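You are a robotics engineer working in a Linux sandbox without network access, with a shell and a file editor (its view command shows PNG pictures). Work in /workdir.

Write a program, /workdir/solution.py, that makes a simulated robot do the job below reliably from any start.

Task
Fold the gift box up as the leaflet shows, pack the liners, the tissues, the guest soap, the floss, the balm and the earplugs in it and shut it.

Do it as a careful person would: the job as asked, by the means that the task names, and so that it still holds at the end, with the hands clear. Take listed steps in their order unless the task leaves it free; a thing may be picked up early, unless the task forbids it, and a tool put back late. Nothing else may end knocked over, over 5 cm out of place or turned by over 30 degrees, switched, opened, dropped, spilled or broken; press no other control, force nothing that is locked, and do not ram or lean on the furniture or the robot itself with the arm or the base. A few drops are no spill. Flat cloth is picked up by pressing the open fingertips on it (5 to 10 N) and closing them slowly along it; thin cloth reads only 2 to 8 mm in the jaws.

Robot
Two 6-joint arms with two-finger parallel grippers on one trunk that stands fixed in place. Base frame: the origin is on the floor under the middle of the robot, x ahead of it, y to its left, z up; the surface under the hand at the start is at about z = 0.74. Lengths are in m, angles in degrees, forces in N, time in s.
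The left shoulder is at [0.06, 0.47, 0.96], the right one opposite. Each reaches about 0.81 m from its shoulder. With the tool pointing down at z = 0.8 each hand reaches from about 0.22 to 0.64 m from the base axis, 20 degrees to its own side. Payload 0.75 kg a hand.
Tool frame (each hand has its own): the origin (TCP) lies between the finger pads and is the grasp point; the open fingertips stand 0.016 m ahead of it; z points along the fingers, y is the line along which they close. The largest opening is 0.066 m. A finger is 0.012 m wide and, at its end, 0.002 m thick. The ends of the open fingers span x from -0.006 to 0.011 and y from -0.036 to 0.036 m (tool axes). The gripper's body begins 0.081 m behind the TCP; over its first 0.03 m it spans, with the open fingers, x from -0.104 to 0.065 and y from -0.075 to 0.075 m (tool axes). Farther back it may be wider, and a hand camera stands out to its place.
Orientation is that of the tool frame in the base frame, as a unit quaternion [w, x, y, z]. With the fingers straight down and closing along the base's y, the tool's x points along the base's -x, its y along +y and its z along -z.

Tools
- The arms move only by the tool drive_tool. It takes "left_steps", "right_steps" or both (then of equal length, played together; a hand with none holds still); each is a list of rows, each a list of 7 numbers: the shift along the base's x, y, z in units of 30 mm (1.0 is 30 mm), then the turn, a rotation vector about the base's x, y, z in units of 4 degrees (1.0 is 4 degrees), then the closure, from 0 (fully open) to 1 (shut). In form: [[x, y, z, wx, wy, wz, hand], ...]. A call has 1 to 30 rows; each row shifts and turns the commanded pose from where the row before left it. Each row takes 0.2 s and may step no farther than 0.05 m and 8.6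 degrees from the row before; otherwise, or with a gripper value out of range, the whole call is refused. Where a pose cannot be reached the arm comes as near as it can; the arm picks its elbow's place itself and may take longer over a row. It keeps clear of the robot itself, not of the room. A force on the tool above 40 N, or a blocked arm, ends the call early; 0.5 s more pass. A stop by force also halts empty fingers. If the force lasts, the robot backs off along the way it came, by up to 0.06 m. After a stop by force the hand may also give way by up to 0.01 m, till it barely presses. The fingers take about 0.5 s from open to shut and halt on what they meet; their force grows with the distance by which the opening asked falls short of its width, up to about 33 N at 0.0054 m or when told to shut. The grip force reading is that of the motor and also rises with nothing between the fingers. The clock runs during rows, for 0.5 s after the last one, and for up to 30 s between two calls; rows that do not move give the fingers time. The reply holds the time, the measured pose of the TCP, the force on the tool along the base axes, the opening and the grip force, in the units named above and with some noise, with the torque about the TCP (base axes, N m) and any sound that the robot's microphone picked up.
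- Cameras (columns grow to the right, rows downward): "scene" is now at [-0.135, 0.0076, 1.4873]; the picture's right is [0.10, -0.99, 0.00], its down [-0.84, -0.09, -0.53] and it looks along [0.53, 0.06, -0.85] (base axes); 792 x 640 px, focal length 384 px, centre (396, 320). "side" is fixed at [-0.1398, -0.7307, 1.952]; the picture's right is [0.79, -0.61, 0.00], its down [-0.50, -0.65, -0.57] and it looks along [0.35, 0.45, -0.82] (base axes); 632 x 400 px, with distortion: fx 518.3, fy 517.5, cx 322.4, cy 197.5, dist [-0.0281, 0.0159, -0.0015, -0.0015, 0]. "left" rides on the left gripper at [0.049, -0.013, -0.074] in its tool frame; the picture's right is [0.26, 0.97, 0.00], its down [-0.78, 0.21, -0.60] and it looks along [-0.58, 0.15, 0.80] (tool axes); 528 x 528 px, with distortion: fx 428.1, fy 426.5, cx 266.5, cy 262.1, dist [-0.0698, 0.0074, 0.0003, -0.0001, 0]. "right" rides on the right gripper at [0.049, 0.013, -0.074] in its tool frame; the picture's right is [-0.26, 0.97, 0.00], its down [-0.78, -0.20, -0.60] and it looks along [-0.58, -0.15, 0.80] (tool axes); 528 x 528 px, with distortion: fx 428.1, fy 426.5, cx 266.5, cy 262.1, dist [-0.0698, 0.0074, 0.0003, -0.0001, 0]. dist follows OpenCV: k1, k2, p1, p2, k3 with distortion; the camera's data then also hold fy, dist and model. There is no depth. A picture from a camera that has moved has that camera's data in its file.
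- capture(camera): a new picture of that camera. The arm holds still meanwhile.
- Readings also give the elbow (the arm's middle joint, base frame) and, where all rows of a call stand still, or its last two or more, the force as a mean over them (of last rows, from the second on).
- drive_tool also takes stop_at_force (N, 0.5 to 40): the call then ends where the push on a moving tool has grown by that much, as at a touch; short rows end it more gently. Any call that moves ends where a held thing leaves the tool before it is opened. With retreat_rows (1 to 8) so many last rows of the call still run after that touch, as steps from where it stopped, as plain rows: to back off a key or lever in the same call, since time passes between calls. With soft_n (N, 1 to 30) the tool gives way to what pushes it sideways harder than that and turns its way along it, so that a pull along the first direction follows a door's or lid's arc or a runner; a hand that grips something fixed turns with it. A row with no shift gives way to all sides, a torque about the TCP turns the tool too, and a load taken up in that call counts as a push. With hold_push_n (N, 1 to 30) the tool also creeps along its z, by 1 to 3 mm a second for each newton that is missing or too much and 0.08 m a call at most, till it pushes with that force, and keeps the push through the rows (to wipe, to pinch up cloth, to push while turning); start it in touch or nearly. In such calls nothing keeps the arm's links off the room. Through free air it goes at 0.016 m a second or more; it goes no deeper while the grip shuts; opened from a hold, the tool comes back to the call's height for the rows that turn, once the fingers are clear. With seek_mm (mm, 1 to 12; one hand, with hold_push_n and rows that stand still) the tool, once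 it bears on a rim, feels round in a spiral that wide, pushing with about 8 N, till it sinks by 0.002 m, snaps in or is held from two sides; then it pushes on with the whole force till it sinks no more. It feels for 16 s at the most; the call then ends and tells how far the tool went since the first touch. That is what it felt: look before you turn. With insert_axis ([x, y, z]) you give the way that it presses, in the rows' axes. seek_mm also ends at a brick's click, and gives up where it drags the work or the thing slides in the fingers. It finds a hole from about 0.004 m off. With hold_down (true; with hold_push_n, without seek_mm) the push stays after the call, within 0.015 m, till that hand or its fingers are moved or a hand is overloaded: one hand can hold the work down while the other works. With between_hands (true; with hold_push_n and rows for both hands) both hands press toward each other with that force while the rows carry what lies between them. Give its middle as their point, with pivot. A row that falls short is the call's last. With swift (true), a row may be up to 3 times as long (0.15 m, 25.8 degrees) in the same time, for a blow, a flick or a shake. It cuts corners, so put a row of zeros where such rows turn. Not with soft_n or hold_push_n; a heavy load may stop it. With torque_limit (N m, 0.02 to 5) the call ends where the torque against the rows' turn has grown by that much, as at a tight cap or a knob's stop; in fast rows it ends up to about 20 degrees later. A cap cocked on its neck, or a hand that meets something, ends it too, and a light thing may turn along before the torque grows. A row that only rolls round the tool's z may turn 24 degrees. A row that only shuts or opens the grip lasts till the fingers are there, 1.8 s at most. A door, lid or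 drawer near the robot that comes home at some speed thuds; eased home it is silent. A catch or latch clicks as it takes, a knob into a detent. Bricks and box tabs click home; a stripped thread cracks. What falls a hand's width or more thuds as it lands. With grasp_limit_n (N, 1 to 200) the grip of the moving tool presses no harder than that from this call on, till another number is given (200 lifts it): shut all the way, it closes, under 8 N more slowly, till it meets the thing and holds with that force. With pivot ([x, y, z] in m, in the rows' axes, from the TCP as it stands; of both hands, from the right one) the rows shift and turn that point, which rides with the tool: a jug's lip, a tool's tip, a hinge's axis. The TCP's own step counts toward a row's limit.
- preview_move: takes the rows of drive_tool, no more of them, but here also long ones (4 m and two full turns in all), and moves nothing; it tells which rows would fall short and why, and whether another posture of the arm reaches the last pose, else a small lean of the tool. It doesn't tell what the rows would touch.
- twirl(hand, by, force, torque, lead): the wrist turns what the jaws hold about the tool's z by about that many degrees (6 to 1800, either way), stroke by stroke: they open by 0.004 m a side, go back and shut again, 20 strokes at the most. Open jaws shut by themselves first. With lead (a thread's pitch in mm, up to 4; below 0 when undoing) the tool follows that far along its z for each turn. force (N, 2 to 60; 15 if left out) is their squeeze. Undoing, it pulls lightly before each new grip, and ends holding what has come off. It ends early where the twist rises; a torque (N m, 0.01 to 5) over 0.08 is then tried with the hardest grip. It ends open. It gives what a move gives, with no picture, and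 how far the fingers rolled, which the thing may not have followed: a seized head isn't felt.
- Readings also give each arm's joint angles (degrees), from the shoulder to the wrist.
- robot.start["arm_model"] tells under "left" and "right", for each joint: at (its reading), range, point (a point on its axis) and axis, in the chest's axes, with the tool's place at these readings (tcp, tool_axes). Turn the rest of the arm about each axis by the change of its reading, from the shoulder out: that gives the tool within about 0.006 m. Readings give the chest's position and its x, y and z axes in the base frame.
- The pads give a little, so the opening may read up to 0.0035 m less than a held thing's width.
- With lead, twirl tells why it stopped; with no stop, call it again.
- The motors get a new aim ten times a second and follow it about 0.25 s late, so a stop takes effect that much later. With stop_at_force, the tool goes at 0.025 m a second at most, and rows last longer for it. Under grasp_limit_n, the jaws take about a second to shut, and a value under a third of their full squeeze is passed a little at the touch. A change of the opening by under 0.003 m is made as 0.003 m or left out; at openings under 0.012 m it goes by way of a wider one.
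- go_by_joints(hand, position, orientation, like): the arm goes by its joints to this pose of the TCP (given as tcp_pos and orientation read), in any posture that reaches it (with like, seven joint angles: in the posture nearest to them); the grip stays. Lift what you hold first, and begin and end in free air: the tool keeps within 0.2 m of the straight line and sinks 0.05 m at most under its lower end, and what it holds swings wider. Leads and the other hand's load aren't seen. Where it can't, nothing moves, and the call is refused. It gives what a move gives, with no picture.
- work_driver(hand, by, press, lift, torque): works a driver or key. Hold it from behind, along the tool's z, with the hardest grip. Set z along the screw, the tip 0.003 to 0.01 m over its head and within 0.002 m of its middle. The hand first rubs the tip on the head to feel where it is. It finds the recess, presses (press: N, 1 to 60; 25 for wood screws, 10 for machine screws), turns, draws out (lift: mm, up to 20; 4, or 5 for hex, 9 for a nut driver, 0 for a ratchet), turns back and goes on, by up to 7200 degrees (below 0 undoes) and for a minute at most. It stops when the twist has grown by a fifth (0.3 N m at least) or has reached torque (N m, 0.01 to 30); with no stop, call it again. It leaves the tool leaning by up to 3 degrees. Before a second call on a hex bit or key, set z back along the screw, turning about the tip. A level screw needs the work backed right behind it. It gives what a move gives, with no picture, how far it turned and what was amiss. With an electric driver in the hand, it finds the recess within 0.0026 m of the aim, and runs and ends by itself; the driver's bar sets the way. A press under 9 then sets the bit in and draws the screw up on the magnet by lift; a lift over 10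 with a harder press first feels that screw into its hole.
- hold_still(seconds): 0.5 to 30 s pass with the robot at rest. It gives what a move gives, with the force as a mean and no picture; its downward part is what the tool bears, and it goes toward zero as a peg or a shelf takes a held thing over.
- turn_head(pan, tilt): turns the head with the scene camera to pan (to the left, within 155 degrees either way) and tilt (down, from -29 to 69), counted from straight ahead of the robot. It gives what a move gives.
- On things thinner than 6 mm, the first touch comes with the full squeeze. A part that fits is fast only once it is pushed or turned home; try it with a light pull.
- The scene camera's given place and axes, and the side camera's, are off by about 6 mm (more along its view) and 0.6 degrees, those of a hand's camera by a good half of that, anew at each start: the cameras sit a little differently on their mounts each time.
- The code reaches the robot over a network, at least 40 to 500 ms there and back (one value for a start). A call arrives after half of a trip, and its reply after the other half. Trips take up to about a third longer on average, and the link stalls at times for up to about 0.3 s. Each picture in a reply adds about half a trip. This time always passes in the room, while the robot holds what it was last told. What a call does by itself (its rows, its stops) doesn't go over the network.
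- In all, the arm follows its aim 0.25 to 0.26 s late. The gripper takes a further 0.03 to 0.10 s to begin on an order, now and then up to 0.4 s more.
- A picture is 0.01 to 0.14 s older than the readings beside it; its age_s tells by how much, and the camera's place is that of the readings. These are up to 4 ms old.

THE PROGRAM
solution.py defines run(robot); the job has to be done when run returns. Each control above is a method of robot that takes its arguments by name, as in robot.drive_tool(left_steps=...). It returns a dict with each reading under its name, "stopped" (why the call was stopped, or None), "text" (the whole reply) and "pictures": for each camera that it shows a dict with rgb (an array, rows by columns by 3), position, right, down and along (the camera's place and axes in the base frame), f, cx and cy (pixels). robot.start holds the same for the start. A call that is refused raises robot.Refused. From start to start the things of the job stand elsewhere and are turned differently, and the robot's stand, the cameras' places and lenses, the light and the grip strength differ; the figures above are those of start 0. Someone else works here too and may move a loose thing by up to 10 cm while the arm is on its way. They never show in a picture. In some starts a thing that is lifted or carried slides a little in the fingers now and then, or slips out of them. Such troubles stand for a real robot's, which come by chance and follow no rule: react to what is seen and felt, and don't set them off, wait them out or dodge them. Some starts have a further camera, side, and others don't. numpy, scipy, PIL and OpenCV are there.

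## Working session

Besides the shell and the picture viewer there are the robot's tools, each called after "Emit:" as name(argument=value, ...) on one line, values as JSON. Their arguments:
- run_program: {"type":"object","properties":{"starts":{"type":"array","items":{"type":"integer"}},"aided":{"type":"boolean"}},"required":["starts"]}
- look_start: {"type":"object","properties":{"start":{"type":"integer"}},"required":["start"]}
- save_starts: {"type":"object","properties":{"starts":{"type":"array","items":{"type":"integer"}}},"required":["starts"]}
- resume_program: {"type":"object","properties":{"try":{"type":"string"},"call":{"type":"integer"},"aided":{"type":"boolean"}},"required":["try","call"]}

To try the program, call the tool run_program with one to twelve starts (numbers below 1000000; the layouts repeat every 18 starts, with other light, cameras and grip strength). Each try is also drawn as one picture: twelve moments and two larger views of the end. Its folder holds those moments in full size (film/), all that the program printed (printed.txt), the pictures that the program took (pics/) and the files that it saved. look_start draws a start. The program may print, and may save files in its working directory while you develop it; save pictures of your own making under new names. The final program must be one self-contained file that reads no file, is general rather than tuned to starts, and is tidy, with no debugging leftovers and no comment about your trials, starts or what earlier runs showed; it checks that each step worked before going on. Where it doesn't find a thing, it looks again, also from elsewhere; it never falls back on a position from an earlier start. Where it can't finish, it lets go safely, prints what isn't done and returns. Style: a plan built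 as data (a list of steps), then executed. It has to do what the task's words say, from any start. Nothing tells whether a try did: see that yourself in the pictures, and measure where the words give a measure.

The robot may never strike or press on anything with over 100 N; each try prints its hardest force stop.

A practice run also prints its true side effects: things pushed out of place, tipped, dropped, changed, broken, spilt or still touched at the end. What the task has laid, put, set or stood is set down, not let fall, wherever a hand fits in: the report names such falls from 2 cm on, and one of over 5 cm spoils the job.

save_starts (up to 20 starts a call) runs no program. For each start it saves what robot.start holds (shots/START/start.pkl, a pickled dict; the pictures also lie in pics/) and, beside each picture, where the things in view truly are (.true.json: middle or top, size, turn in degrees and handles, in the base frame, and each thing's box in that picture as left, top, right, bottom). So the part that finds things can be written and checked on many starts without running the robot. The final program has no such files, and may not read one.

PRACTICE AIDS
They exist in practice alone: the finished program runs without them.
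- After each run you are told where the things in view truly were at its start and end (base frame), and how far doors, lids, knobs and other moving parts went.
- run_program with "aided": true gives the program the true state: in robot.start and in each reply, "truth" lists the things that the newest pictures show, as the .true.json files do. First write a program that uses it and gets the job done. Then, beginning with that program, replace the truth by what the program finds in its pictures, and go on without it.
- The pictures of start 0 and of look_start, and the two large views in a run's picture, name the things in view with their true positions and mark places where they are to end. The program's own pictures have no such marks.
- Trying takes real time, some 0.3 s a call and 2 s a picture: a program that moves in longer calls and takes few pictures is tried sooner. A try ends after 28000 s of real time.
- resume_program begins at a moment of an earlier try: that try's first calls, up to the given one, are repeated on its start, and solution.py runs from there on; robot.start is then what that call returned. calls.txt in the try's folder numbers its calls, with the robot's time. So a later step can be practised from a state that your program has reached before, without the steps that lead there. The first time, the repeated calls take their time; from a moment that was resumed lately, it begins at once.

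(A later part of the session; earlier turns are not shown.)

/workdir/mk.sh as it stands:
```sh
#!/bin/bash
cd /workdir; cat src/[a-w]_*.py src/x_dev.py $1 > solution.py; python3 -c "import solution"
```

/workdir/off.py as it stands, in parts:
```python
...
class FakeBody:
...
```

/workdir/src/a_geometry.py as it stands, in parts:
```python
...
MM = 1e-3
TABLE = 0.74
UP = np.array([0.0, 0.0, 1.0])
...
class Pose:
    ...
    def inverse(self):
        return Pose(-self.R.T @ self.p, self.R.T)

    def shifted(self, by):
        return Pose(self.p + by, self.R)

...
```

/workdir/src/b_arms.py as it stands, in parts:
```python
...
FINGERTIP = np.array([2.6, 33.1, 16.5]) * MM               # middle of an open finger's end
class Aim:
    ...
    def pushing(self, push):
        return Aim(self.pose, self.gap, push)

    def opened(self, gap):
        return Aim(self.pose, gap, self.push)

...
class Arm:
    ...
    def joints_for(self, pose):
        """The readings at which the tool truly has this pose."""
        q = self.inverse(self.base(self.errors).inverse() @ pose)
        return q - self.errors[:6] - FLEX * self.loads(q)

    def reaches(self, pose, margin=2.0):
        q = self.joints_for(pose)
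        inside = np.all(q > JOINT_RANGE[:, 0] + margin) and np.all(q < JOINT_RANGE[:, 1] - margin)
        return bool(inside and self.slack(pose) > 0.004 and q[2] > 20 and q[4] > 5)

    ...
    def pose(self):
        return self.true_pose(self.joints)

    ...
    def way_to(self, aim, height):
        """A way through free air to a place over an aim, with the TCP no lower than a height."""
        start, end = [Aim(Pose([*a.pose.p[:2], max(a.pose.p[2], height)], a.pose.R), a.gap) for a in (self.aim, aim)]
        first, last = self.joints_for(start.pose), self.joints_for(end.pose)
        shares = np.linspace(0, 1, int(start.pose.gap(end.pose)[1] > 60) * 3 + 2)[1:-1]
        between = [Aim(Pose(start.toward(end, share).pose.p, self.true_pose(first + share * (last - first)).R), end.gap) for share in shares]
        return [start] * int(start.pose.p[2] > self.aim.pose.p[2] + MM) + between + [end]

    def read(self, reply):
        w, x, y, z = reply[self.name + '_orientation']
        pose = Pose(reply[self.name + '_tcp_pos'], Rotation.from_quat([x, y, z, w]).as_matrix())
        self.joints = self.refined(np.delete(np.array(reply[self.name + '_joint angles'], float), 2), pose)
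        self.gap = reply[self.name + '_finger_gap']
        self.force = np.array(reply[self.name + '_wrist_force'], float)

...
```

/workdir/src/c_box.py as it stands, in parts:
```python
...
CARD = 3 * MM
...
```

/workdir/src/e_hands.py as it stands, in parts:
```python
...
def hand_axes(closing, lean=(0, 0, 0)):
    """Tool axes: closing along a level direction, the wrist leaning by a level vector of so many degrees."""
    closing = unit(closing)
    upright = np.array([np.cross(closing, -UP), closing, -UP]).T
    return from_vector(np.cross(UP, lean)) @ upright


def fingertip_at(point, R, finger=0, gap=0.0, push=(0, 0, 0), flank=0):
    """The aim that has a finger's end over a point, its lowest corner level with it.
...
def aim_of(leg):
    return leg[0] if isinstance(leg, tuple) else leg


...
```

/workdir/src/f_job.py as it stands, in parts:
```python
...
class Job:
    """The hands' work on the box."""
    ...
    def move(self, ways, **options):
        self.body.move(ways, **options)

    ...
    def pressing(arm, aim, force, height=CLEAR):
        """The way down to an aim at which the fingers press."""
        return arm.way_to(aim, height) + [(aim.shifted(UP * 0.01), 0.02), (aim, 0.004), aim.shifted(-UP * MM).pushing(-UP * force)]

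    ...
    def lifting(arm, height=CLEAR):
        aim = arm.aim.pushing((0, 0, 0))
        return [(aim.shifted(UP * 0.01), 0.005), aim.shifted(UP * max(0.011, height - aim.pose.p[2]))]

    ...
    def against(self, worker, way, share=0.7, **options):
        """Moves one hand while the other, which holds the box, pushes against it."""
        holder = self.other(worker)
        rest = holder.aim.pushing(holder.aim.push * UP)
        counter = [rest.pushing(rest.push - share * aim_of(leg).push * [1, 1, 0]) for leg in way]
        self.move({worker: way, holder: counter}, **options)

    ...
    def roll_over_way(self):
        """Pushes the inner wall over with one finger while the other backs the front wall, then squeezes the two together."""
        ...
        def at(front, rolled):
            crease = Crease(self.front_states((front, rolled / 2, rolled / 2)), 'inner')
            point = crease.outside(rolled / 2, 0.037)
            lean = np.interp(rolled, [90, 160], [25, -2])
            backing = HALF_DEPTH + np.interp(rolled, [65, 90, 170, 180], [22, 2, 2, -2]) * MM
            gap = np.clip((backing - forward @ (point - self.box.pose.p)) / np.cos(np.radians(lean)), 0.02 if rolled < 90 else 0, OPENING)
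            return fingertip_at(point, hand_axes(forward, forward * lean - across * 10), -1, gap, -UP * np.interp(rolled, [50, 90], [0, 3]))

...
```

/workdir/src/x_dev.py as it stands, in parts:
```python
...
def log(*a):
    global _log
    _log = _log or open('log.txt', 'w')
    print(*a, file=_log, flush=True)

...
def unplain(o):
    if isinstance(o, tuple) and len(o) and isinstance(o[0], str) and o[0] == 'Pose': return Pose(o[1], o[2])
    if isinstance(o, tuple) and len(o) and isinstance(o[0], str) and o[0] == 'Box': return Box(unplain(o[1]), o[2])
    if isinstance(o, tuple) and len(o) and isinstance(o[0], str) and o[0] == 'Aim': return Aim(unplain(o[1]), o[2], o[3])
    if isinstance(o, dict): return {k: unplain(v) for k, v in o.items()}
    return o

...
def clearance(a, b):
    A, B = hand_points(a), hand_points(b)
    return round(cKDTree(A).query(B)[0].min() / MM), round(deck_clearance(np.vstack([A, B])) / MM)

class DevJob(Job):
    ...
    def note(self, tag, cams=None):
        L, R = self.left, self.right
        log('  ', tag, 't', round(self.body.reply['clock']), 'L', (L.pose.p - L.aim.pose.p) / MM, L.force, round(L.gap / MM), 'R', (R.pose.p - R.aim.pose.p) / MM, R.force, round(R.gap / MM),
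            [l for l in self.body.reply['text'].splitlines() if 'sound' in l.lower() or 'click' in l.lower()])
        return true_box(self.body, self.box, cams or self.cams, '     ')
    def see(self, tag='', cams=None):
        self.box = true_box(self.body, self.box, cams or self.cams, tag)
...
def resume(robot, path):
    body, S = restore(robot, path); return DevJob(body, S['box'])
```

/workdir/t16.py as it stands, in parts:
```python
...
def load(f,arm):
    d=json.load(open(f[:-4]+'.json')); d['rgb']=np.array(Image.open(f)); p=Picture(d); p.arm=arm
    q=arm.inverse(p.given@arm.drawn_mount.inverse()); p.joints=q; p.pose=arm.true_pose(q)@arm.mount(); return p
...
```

View /workdir/start0/pics/000_scene.png

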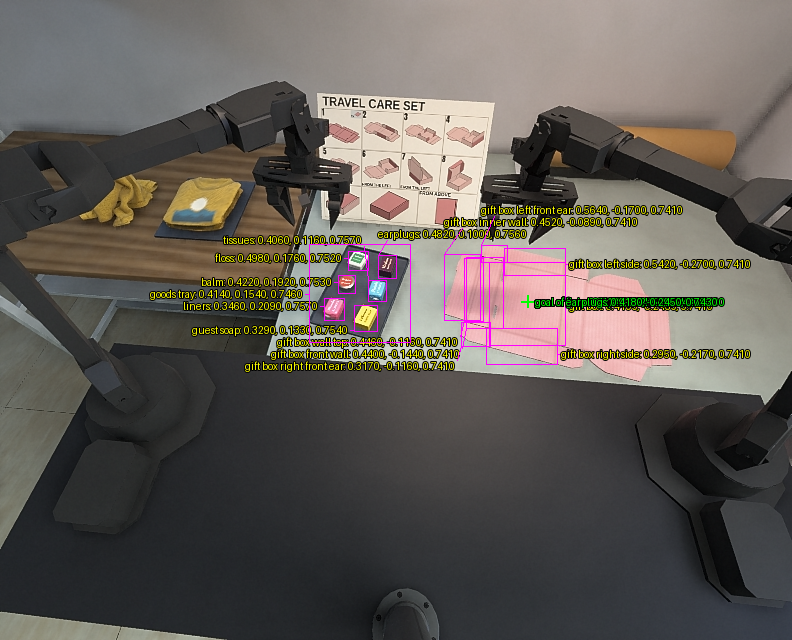

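```bash
cd /workdir; awk '/^class Job/,/^# ---- development/' runs/026_start16/solution.py | sed -n '30,140p'; awk '/^def run/,0' runs/026_start16/solution.py; echo -----; awk '/^def run/,0' runs/029_start16/solution.py; cat runs/029_start16/log.txt
```

```text
    def drag(self, goal, spots):
        """Slides the box over the table under both hands."""
        axes = {arm: reaching_axes(arm, max(goal(spot), self.box.pose(spot), key=lambda p: np.linalg.norm(p - arm.shoulder)), 15)
                for arm, spot in spots.items()}
        self.move({arm: self.pressing(arm, self.box.pose(spot), 8, axes[arm]) for arm, spot in spots.items()})
        ways = {arm: [] for arm in spots}
        for share in (0.1, 0.4, 0.7, 1.0):
            for arm, spot in spots.items():
                drag = 3 * unit(goal(spot) - self.box.pose(spot))
                ways[arm].append(fingertip_at(self.box.pose.toward(goal, share)(spot) - UP * MM, axes[arm], push=drag - 8 * UP))
        self.move(ways, step=0.01)
        self.release(*spots)
        self.box = Box(goal, self.box.folds)

    def pry_side(self, s, peak=48, push=9, roll=0.2):
        """Presses a finger's pad against a flat side's edge and flicks it up, far enough to get under it afterwards."""
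        arm, crease = self.right, Crease(self.box, 'side' + SIGN[s], 0.0)
        offset = np.zeros(3)

        def at(angle, beyond=0.0, radial=0.0, down=0.0):
            R = hand_axes(self.box.pose.R[:, 0], crease.out * (3 - roll * angle))
            force = -radial * crease.radial(angle) + min(angle / 10, 2.5) * crease.tangent(angle) - down * UP
            return fingertip_at(crease.outside(angle, SIDE_WIDTH + beyond) + offset, R, s, 0.055, force)

        start = at(0, 6 * MM)
        self.move({arm: arm.way_to(start, TABLE + 0.1)})
        self.against(self.left, arm, [(start.shifted(UP * 0.01), 0.02), (at(0, 6 * MM, down=4), 0.004),
                                      (at(0, 0, 3, 4), 0.003), at(0, 0, push, 4)])
        offset += crease.out * (crease.out @ (arm.pose.p - arm.aim.pose.p))
        self.against(self.left, arm, [at(0, 0, push, 4)] * 2 + [at(0, 0, push)] + [at(angle, 0, push) for angle in span(0, peak, 8)[1:]]
                     + [at(peak, 0, push), at(peak - 8, 0, push), at(peak - 16, 0, 5), at(peak - 22, 0, 1), at(20, 10 * MM)])

    def fold_side(self, s, peak=138):
        """Takes a side by its raised edge and bends it well over, so that it springs back to nearly upright."""
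        arm, name = self.right, 'side' + SIGN[s]
        crease, first = Crease(self.box, name, -0.02), self.box.folds[name]

        def at(angle, beyond=0.0, firm=True):
            R = hand_axes(self.box.pose.R[:, 0], crease.out * np.interp(angle, [40, 90], [2, 12]))
            if angle < 80:
                point = crease.outside(angle, SIDE_WIDTH + beyond) - 11 * MM * UP
                point[2] = max(point[2], TABLE + MM)
            else:
                point = crease.outside(angle, SIDE_WIDTH - 11 * MM)
            force = np.interp(angle, [0, 90], [2, 4.5]) * crease.tangent(angle) - np.interp(angle, [30, 70], [4, 0]) * crease.radial(angle)
            return fingertip_at(point, R, s, np.interp(angle, [70, 120], [0.055, 0.02]), force * firm)

        start = at(first, 8 * MM, False)
        self.against(self.left, arm, [start.shifted(UP * 0.015), (start, 0.01), (at(first), 0.004)]
                     + [at(angle) for angle in span(first, peak, 7)] + [at(peak)] * 8)
        self.note('over')
        self.against(self.left, arm, [at(angle, 0, False) for angle in span(peak, 62, 15)] + [at(62, 0, False).shifted(UP * 0.07)])

    def fold_ear(self, end, s, peak=146):
        """Sweeps an ear in with one finger and squeezes it against the side, which the other finger backs."""
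        arm, name = self.right, end + ' ear' + SIGN[s]
        crease, first = Crease(self.box, name, s * 0.132), self.box.folds[name]
        upright = Crease(self.box.changed({'side' + SIGN[s]: 86}), name, s * 0.132)
        R = hand_axes(self.box.pose.R[:, 0])

        def at(angle, crease=upright):
            clearance = np.interp(angle, [0, 90, peak], [11, 7, 2]) * MM
            point = crease.outside(angle, 0.031) - clearance * crease.tangent(angle)
            backing = crease.origin - np.interp(angle, [90, peak], [9, 1]) * MM * crease.inward
            return fingertip_at(point, R, -s, max(0.014, s * (backing - point) @ self.box.pose.R[:, 0]))

        start = at(first - 15, crease)
        self.move({arm: arm.way_to(start, TABLE + 0.1) + [(start, 0.015)] + [at(angle) for angle in span(first + 10, peak, 10)] + [at(peak)] * 8})
        self.note('squeezed')
        self.move({arm: [at(angle) for angle in span(peak, 70, 20)] + [at(70).shifted(UP * 0.06)]})

# ---- development harness
def run(robot):
    j=resume(robot,'021_start16/B'); L,R=j.left,j.right
    j.cams=('scene','right'); j.pry_side(-1); j.see('set')
    if j.box.folds['side-']<4: return
    j.fold_side(-1); j.see('side'); j.release(L)
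    j.drag(on_table(.35,-.225,0),{L:np.array([0,.15,CARD]),R:np.array([0,-.17,CARD])}); j.see('E'); j.save('sides')
    j.hold(L,0,.065)
    for s in (1,-1): j.fold_ear('back',s); j.see('ear')
    j.save('back')
-----
def run(robot):
    j=resume(robot,'027_start16/back'); L,R=j.left,j.right
    j.cams=('scene','right'); j.stand_off(L,R)
    for s in (1,-1): 
        j.hold(L,[(-s*55,158,60),(-s*72,165,35)],j.ear_way('front',s)); j.work(R,j.ear_way('front',s)); j.stand_off(L,R); j.see('ear')
    j.save('ears')
    way=j.tilt_way(R,'front',1,-.045); j.hold(L,[(0,100,50),(0,106,35)],way); j.work(R,way[:18]); j.note('tilted'); j.against(R,way[18:]); j.stand_off(L,R); j.see('tilt'); j.save('tilt')
    j.cams=('scene',)
    way=j.raise_front_way(); j.hold(R,[(0,-30,60),(0,-45,35),(30,-30,50),(-30,-30,50)],way); j.work(L,way[:12]); j.note('raising'); j.against(L,way[12:28]); j.note('raised'); j.against(L,way[28:])
    j.stand_off(L,height=TABLE+.16); j.see('front'); j.slide(R,on_table(.335,-.13,0)); j.see('C'); j.save('C')
ear call 172 box [ 352.1 -216.8] 3.0 tilt 0 {'back ear-': 71.1}
   CLOSE hands/deck [35  5] at [11  1] of 39
   UNREACHABLE right [9]
ear call 182 box [ 353.9 -215.4] 4.4 tilt 0 {'back ear-': 71.0}
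saved ears at call 182
   tilted t 480 L [ 1.8 -1.  -0.5] [-1.2  3.5 18.6] 50 R [-3.5  1.2 -1.4] [-16.9 -11.4  -2.9] 2 []
      call 187 box [ 356.5 -199. ] 5.6 tilt 40 {'front': 39.5, 'back ear+': 76.5, 'side+': 85.4, 'front ear+': 80.8, 'front ear-': 74.2, 'back': -1.6}
tilt call 192 box [ 356.8 -211.7] 6.0 tilt 0 {'front': 8.2, 'back ear-': 71.0}
saved tilt at call 192
   raising t 505 L [2.9 1.4 2.3] [ 11.5 -18.7  -2. ] 51 R [1.1 1.4 0.6] [-4.6 -3.4 23. ] 35 []
      call 196 box [ 357.8 -211.9] 5.8 tilt 0 {'inner': 8.7, 'rim': 9.7, 'back ear+': 72.0, 'front': 51.2, 'back ear-': 71.0, 'front ear+': 78.0, 'front ear-': 74.2}
   raised t 509 L [1.6 0.2 2.6] [-7.5 19.   5.5] 20 R [1.4 1.5 0.4] [-8.9 -4.9 24.6] 35 []
      call 198 box [ 358.3 -211.8] 5.9 tilt 0 {'inner': 12.7, 'rim': 28.3, 'front': 102.9, 'back ear+': 72.0, 'back ear-': 71.0, 'front ear+': 137.1, 'front ear-': 136.5}
front call 202 box [ 358.2 -211.7] 6.0 tilt 0 {'back ear+': 72.0, 'back ear-': 71.0, 'side+': 66.8, 'side-': 66.2, 'front': 53.6, 'front ear+': 78.5}
C call 205 box [ 339.3 -134.5] 1.3 tilt 0 {'back ear-': 70.5, 'back ear+': 72.0, 'side-': 66.2, 'side+': 66.8, 'inner': 1.0, 'front': 48.8}
saved C at call 205
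```

```bash
cd /workdir; cat off.py show.py; ls v; ls runs/029_start16 runs/029_start16/pics | head -60
```

```text
# offline harness
exec(''.join(open(f).read() for f in sorted(__import__('glob').glob('/workdir/src/[a-x]_*.py'))))
class FakeBody:
    def __init__(s):
        s.left,s.right=Arm('left'),Arm('right'); s.arms={'left':s.left,'right':s.right}
def ojob(x,y,yaw=0,folds={}): return Job(FakeBody(),Box(on_table(x,y,yaw),folds))
def report(tag,j,holder,spots,way,boxes=()):
    t=time.time(); card=np.vstack([b.raised_points() for b in (j.box,*boxes)]); w=j.other(holder)
    try: a=holding_aim(holder,[(j.box.pose([x*MM,y*MM,CARD]),g*MM) for x,y,g in spots],way,card)
    except Trouble as e: print(tag,e); return
    c=np.array([clearance(a,aim_of(l)) for l in way]); z=-a.pose.R[:,2]
    print(tag,'spot',j.box.pose.inverse()(a.pose([FINGERTIP[0],0,FINGERTIP[2]]))[:2]/MM,'lean %.0f az %.0f'%(np.degrees(np.arccos(z[2])),np.degrees(np.arctan2(z[1],z[0]))),'flip',np.sign(a.pose.R[:,0]@(z*[1,1,0])),'hands/deck',c.min(0),'card',round(cKDTree(card).query(hand_points(a))[0].min()/MM) if len(card) else 0,'unreach',[i for i,l in enumerate(way) if not w.reaches(aim_of(l).pose)],len(way),'%.1fs'%(time.time()-t))
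import sys,glob,cv2,numpy as np,os
# show.py pattern cols scale [first last]  -> v/a.png from the newest run (or RUN=...)
d=os.environ.get('RUN') or sorted(glob.glob('/workdir/runs/*'),key=os.path.getmtime)[-1]
F=sorted(f for p in sys.argv[1].split(',') for f in glob.glob(f'{d}/pics/*{p}*.png') if '/000_' not in f); cols=int(sys.argv[2]); sc=float(sys.argv[3])
if len(sys.argv)>4: F=eval('F['+sys.argv[4]+']') if ':' in sys.argv[4] else [F[int(i)] for i in sys.argv[4].split(',')]
ims=[]
for f in F:
    im=cv2.imread(f)
    if 'left' in f or 'right' in f: im=cv2.rotate(im,cv2.ROTATE_180)
    elif 'scene' in f:
        c=eval(os.environ.get('CROP','(330,130,680,480)')); im=im[c[1]:c[3],c[0]:c[2]]
    im=cv2.resize(im,(int(528*sc),int(528*sc)),interpolation=cv2.INTER_AREA if im.shape[0]>528*sc else cv2.INTER_CUBIC); cv2.putText(im,os.path.basename(f)[:-4],(3,14),0,.5,(0,255,255),1); ims.append(im)
while len(ims)%cols: ims.append(ims[0]*0)
cv2.imwrite('/workdir/v/a.png',np.vstack([np.hstack(ims[i:i+cols]) for i in range(0,len(ims),cols)]))
a.png
b.png
runs/029_start16:
C.pkl
calls.txt
ears.pkl
film
film.png
log.txt
pics
printed.txt
solution.py
tilt.pkl

runs/029_start16/pics:
201_right.json
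201_right.png
211_scene.json
211_scene.png
212_right.json
212_right.png
222_scene.json
222_scene.png
223_right.json
223_right.png
227_scene.json
227_scene.png
228_right.json
228_right.png
232_scene.json
232_scene.png
233_right.json
233_right.png
237_scene.json
237_scene.png
239_scene.json
239_scene.png
243_scene.json
243_scene.png
246_scene.json
246_scene.png
```

```bash
cd /workdir; cat > exp.py <<'E'
def run(robot):
    j=resume(robot,'029_start16/C'); L,R=j.left,j.right
    j.cams=('scene',)
    way=j.roll_over_way()
    log(len(way), [clearance(aim_of(l),R.aim) for l in way], [L.reaches(aim_of(l).pose) for l in way])
    j.move({L:L.way_to(aim_of(way[0]),TABLE+.16)})
    j.against(L,way[:12]); j.note('65')
    j.against(L,way[12:17]); j.note('95')
    j.against(L,way[17:23]); j.note('130')
    j.against(L,way[23:28]); j.note('160')
    j.against(L,way[28:]+way[-1:]*5); j.note('180',('scene','left'))
    a=L.aim.opened(.04).pushing((0,0,0))
    j.move({L:[a]*4+[a.shifted(UP*.08)]}); j.see('end',('scene','left'))
E
./mk.sh exp.py; cat > t22.py <<'E'
exec(open('off.py').read())
S=unplain(pickle.load(open('runs/029_start16/C.pkl','rb')))
j=Job(FakeBody(),S['box'])
for k,a in j.body.arms.items(): a.__dict__.update(S['arms'][k])
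way=j.roll_over_way()
print(S['box'].folds)
for l in way:
    a=aim_of(l); print(j.box.pose.inverse()(a.pose([0,0,FINGERTIP[2]]))/MM, round(a.gap/MM), clearance(a,j.right.aim), j.left.reaches(a.pose), j.left.joints_for(a.pose))
E
python3 t22.py
```

```text
{'floor': 0.0, 'front': 48.8, 'rim': 0.4, 'inner': 1.0, 'back': 0.2, 'lid': -0.2, 'flap': 0.4, 'side+': 66.8, 'front ear+': 78.5, 'back ear+': 72.0, 'wing+': 0.1, 'side-': 66.2, 'front ear-': -1.0, 'back ear-': 70.5, 'wing-': 0.2}
[  2.9 162.9  98.8] 20 (163, 67) True [ 53.4  24.4 101.   17.9  27.8  47.1]
[  2.9 162.9  68.8] 20 (163, 67) True [ 53.4  27.9 102.1  20.   23.4  44.8]
[  2.9 147.9  68.8] 20 (148, 67) True [54.5 29.7 98.7 18.1 24.7 47.7]
[  2.9 138.2  76.1] 20 (138, 67) True [55.2 30.  96.2 16.6 26.6 49.8]
[  2.9 127.6  81.8] 20 (128, 67) True [55.9 30.8 93.5 15.3 28.5 51.8]
[  2.9 116.3  85.8] 20 (117, 67) True [56.6 31.9 90.5 14.1 30.2 53.6]
[  2.9 104.6  87.9] 20 (105, 67) True [57.3 33.3 87.4 13.1 31.8 55.2]
[ 2.9 92.9 88.2] 20 (94, 67) True [58.  35.  84.3 12.3 33.2 56.6]
[ 3.1 85.5 84.9] 29 (83, 67) True [58.4 36.4 82.3 11.9 33.7 57.3]
[ 3.3 80.1 79.1] 41 (72, 67) True [58.7 37.8 80.9 11.6 33.7 57.7]
[ 3.5 75.1 72. ] 52 (62, 67) True [58.9 39.3 79.6 11.5 33.4 58.1]
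[ 3.7 70.7 63.8] 62 (53, 67) True [59.1 40.8 78.5 11.3 33.  58.4]
[ 3.8 69.4 62. ] 64 (51, 67) True [59.2 41.2 78.2 11.3 33.  58.5]
[ 3.7 66.2 59.1] 61 (49, 67) True [59.4 42.  77.3 11.1 33.1 58.8]
[ 3.6 63.2 56.1] 58 (47, 67) True [59.5 42.8 76.4 11.  33.1 59.1]
[ 3.6 60.3 53.1] 54 (46, 67) True [59.7 43.6 75.6 10.8 33.2 59.3]
[ 3.5 57.7 50.1] 50 (45, 67) True [59.8 44.3 74.8 10.7 33.2 59.6]
[ 3.4 56.7 47.1] 48 (43, 67) True [60.2 45.3 72.9  9.1 35.3 61. ]
[ 3.3 56.7 44.1] 47 (41, 67) True [60.6 46.6 70.4  7.1 38.6 62.9]
[ 3.2 56.9 41.3] 46 (39, 67) True [61.  47.9 67.8  5.4 41.8 64.3]
[ 3.1 57.4 38.5] 44 (37, 67) True [61.3 49.3 65.1  3.9 45.2 65.6]
[ 3.  57.9 35.8] 43 (35, 67) True [61.7 50.7 62.2  2.6 48.6 66.5]
[ 2.9 58.7 33.2] 41 (30, 67) True [62.  52.3 59.3  1.4 52.1 67.3]
[ 2.9 59.6 30.8] 38 (25, 67) True [62.4 53.9 56.2  0.4 55.6 68. ]
[ 2.8 60.7 28.5] 36 (21, 67) True [62.7 55.6 53.  -0.5 59.2 68.4]
[ 2.7 61.9 26.4] 33 (17, 67) True [63.  57.5 49.5 -1.4 62.9 68.8]
[ 2.6 63.3 24.4] 30 (14, 67) True [63.3 59.5 45.7 -2.2 66.8 69. ]
[ 2.6 64.8 22.7] 27 (10, 67) True [63.5 61.7 41.5 -3.  70.8 69.1]
[ 2.5 66.4 21.1] 24 (7, 67) True [63.8 64.2 36.7 -3.7 75.2 69. ]
[ 2.5 68.1 19.6] 21 (7, 67) True [63.9 65.5 34.6 -4.1 77.2 69. ]
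[ 2.5 69.8 18.1] 17 (8, 67) True [63.8 64.9 36.1 -4.1 76.3 69.1]
[ 2.5 70.8 17. ] 12 (9, 67) True [63.8 64.6 36.8 -4.1 75.8 69.1]
[ 2.6 71.5 16.3] 6 (8, 67) True [63.8 64.4 37.4 -4.1 75.5 69.2]
```

```bash
cd /workdir; sed -i 's/forward \* lean - across \* 10/forward * lean - across * 20/' src/f_job.py; python3 t22.py | tail -12
cat > exp.py <<'E'
def run(robot):
    j=resume(robot,'029_start16/C'); L,R=j.left,j.right
    j.cams=('scene',)
    way=j.roll_over_way()
    j.move({R:j.lifting(R,TABLE+.03)})
    a=fingertip_at(j.box.pose([0,-.045,CARD]),hand_axes(j.box.pose.R[:,0],-j.box.pose.R[:,1]*15),gap=.05)
    j.move({R:j.pressing(R,a,18,TABLE+.03)})
    j.move({L:L.way_to(aim_of(way[0]),TABLE+.16)})
    j.against(L,way[:12]); j.note('65')
    j.against(L,way[12:17]); j.note('95')
    j.against(L,way[17:23]); j.note('130')
    j.against(L,way[23:28]); j.note('160')
    j.against(L,way[28:]+way[-1:]*5); j.note('180',('scene','left'))
    a=L.aim.opened(.04).pushing((0,0,0))
    j.move({L:[a]*4+[a.shifted(UP*.08)]}); j.see('end',('scene','left'))
E
./mk.sh exp.py
```

```text
[ 3.4 58.  37.1] 43 (34, 64) True [ 65.2  48.7  67.9 -12.9  42.6  79.9]
[ 3.2 58.7 34.5] 41 (30, 64) True [ 65.5  50.1  65.3 -13.1  46.   79.7]
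[ 3.  59.7 32.1] 38 (25, 63) True [ 65.8  51.6  62.5 -13.4  49.5  79.4]
[ 2.9 60.7 29.8] 36 (20, 63) True [ 66.1  53.1  59.6 -13.6  53.   79.1]
[ 2.7 62.  27.6] 33 (16, 62) True [ 66.4  54.8  56.6 -13.8  56.5  78.7]
[ 2.6 63.3 25.7] 30 (13, 62) True [ 66.7  56.5  53.4 -14.   60.1  78.3]
[ 2.5 64.8 23.9] 27 (8, 61) True [ 66.9  58.3  50.1 -14.3  63.8  77.8]
[ 2.4 66.4 22.4] 24 (4, 61) True [ 67.1  60.3  46.4 -14.6  67.6  77.2]
[ 2.4 68.1 20.8] 21 (5, 61) True [ 67.2  61.2  44.8 -14.8  69.3  76.9]
[ 2.4 69.8 19.4] 17 (7, 60) True [ 67.2  60.8  45.9 -14.8  68.7  77.1]
[ 2.4 70.8 18.3] 12 (7, 60) True [ 67.1  60.6  46.5 -14.9  68.3  77.3]
[ 2.4 71.5 17.5] 6 (6, 59) True [ 67.1  60.5  46.9 -14.9  68.   77.3]
```

Emit:
resume_program(try="029_start16", call=205, aided=true)

```text
start 16: the program ran to its end; ended at 541 s after 17 calls; force stops 0; side effects: care box is still touched; picture: runs/031_start16/film.png
truly, at the start (base frame, m): gift box middle [0.339, -0.138, 0.741], turned -178.0 degrees; liners middle [0.446, 0.136, 0.757], turned -178.0 degrees; gift box inside top [0.339, -0.139, 0.743], turned -178.0 degrees; tissues middle [0.365, 0.212, 0.757], turned -174.0 degrees; guest soap middle [0.444, 0.214, 0.754], turned 178.0 degrees; floss middle [0.29, 0.132, 0.752], turned 87.0 degrees; balm middle [0.368, 0.134, 0.753], turned 102.0 degrees; earplugs middle [0.288, 0.21, 0.756], turned -176.0 degrees; gift box front wall middle [0.336, -0.036, 0.741], turned to -0.0 degrees (shut 90.0, open 0.0); gift box wall top middle [0.336, -0.008, 0.741], turned to -0.0 degrees (shut 90.0, open 0.0); gift box inner wall middle [0.335, 0.02, 0.741], turned to -0.0 degrees (shut 90.0, open 0.0); gift box left front ear middle [0.463, -0.032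, 0.741], turned to -0.0 degrees (shut 90.0, open 0.0); goods tray middle [0.367, 0.173, 0.746], turned 92.0 degrees; gift box right front ear middle [0.21, -0.039, 0.741], turned to -0.0 degrees (shut 90.0, open 0.0); gift box left side middle [0.466, -0.134, 0.741], turned to 0.0 degrees (shut 90.0, open 0.0); gift box right side middle [0.213, -0.141, 0.741], turned to 0.0 degrees (shut 90.0, open 0.0)
truly, at the end (base frame, m): gift box middle [0.338, -0.134, 0.741], turned -179.0 degrees; liners middle [0.446, 0.136, 0.757], turned -178.0 degrees; gift box inside top [0.338, -0.136, 0.743], turned -179.0 degrees; tissues middle [0.365, 0.212, 0.757], turned -174.0 degrees; guest soap middle [0.444, 0.214, 0.754], turned 178.0 degrees; floss middle [0.29, 0.132, 0.752], turned 87.0 degrees; balm middle [0.368, 0.134, 0.753], turned 102.0 degrees; earplugs middle [0.288, 0.21, 0.756], turned -176.0 degrees; gift box inner wall middle [0.335, -0.039, 0.815], turned to 1.4 degrees (shut 90.0, open 0.0); gift box back wall middle [0.34, -0.236, 0.741], turned to 0.1 degrees (shut 90.0, open 0.0); gift box wall top middle [0.335, -0.033, 0.788], turned to 42.0 degrees (shut 90.0, open 0.0); gift box front wall middle [0.335, -0.045, 0.763], turned to 59.2 degrees (shut 90.0, open 0.0); gift box right back ear middle [0.258, -0.219, 0.772], turned to 70.5 degrees (shut 90.0, open 0.0); gift box left front ear middle [0.414, -0.055, 0.772], turned to 81.7 degrees (shut 90.0, open 0.0); gift box left side middle [0.444, -0.132, 0.766], turned to 78.1 degrees (shut 90.0, open 0.0); gift box right front ear middle [0.257, -0.06, 0.773], turned to 84.4 degrees (shut 90.0, open 0.0)
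truly, parts that move: gift box front wall turns from 90 (shut) to 0 (open) degrees: -0 at the start, -0.2 to 102.9 on the way, 59.2 at the end; gift box wall top turns from 90 (shut) to 0 (open) degrees: -0 at the start, -0.1 to 79.3 on the way, 42 at the end; gift box inner wall turns from 90 (shut) to 0 (open) degrees: -0 at the start, -0 to 14.3 on the way, 1.4 at the end; gift box left front ear turns from 90 (shut) to 0 (open) degrees: -0 at the start, -0.1 to 144.1 on the way, 81.7 at the end; gift box right front ear turns from 90 (shut) to 0 (open) degrees: -0 at the start, -1 to 144.1 on the way, 84.4 at the end; gift box left side turns from 90 (shut) to 0 (open) degrees: 0 at the start, 0 to 85.4 on the way, 78.1 at the end; gift box right side turns from 90 (shut) to 0 (open) degrees: 0 at the start, 0 to 76.1 on the way, 66.2 at the end; gift box right back ear turns from 90 (shut) to 0 (open) degrees: 71.2 at the start, 70.5 to 71.2 on the way, 70.5 at the end
```

```bash
cd /workdir; ./lg; CROP='(330,180,580,430)' python3 show.py scene,left 4 0.75
```

```text
   65 t 529 L [ 1.5 -1.6  4.5] [-5.5 10.7  7.1] 62 R [2.8 0.6 0.3] [-2.9 -3.6 19.2] 50 []
      call 210 box [ 337.4 -134.4] 1.3 tilt 0 {'inner': 11.8, 'rim': 29.7, 'front': 98.6, 'back ear+': 72.0, 'front ear+': 114.9, 'back ear-': 70.5, 'front ear-': 114.6}
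   95 t 531 L [ 1.8 -1.5  5.7] [-3.5 10.9  8.3] 50 R [2.9 0.6 0.3] [-2.3 -2.9 20.1] 50 []
      call 212 box [ 337.4 -134.3] 1.3 tilt 0 {'rim': 45.4, 'inner': 13.1, 'front': 101.6, 'back ear+': 72.0, 'front ear+': 132.0, 'back ear-': 70.5, 'front ear-': 132.1}
   130 t 534 L [ 1.7 -8.1 22.4] [-6.6 15.  17.3] 40 R [3.  0.6 0.2] [-2.  -3.  18.9] 50 []
      call 214 box [ 337.3 -134.1] 1.3 tilt 0 {'inner': 14.3, 'rim': 52.7, 'front': 101.9, 'back ear+': 72.0, 'front ear+': 141.6, 'back ear-': 70.5, 'front ear-': 141.6}
   CLOSE hands/deck [ 4 61] at [4 4] of 5
   160 t 535 L [  1.9 -16.6  34.8] [-7.6 10.1 18.3] 29 R [3.  0.7 0.3] [-2.5 -3.6 20.2] 50 []
      call 216 box [ 337.4 -134.3] 1.3 tilt 0 {'inner': 13.2, 'rim': 56.5, 'front': 101.3, 'back ear+': 72.0, 'back ear-': 70.5, 'front ear+': 144.1, 'front ear-': 144.1}
   CLOSE hands/deck [ 1 59] at [3 4] of 10
   180 t 538 L [  1.7 -16.3  41.9] [  4.9 -19.3  15.7] 7 R [3.  0.8 0.3] [-2.3 -1.8 20.2] 50 []
      call 219 box [ 337.8 -134.1] 1.2 tilt 0 {'inner': 11.2, 'rim': 79.3, 'front': 82.2, 'back ear+': 72.0, 'front ear+': 130.8, 'back ear-': 70.5, 'front ear-': 130.8, 'side+': 76.7}
   CLOSE hands/deck [ 1 59] at [0 0] of 5
end call 222 box [ 337.6 -134.3] 1.4 tilt 0 {'inner': 1.4, 'rim': 42.0, 'front': 59.2, 'back ear-': 70.5, 'front ear+': 81.8, 'side+': 78.1, 'front ear-': 84.4}
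```

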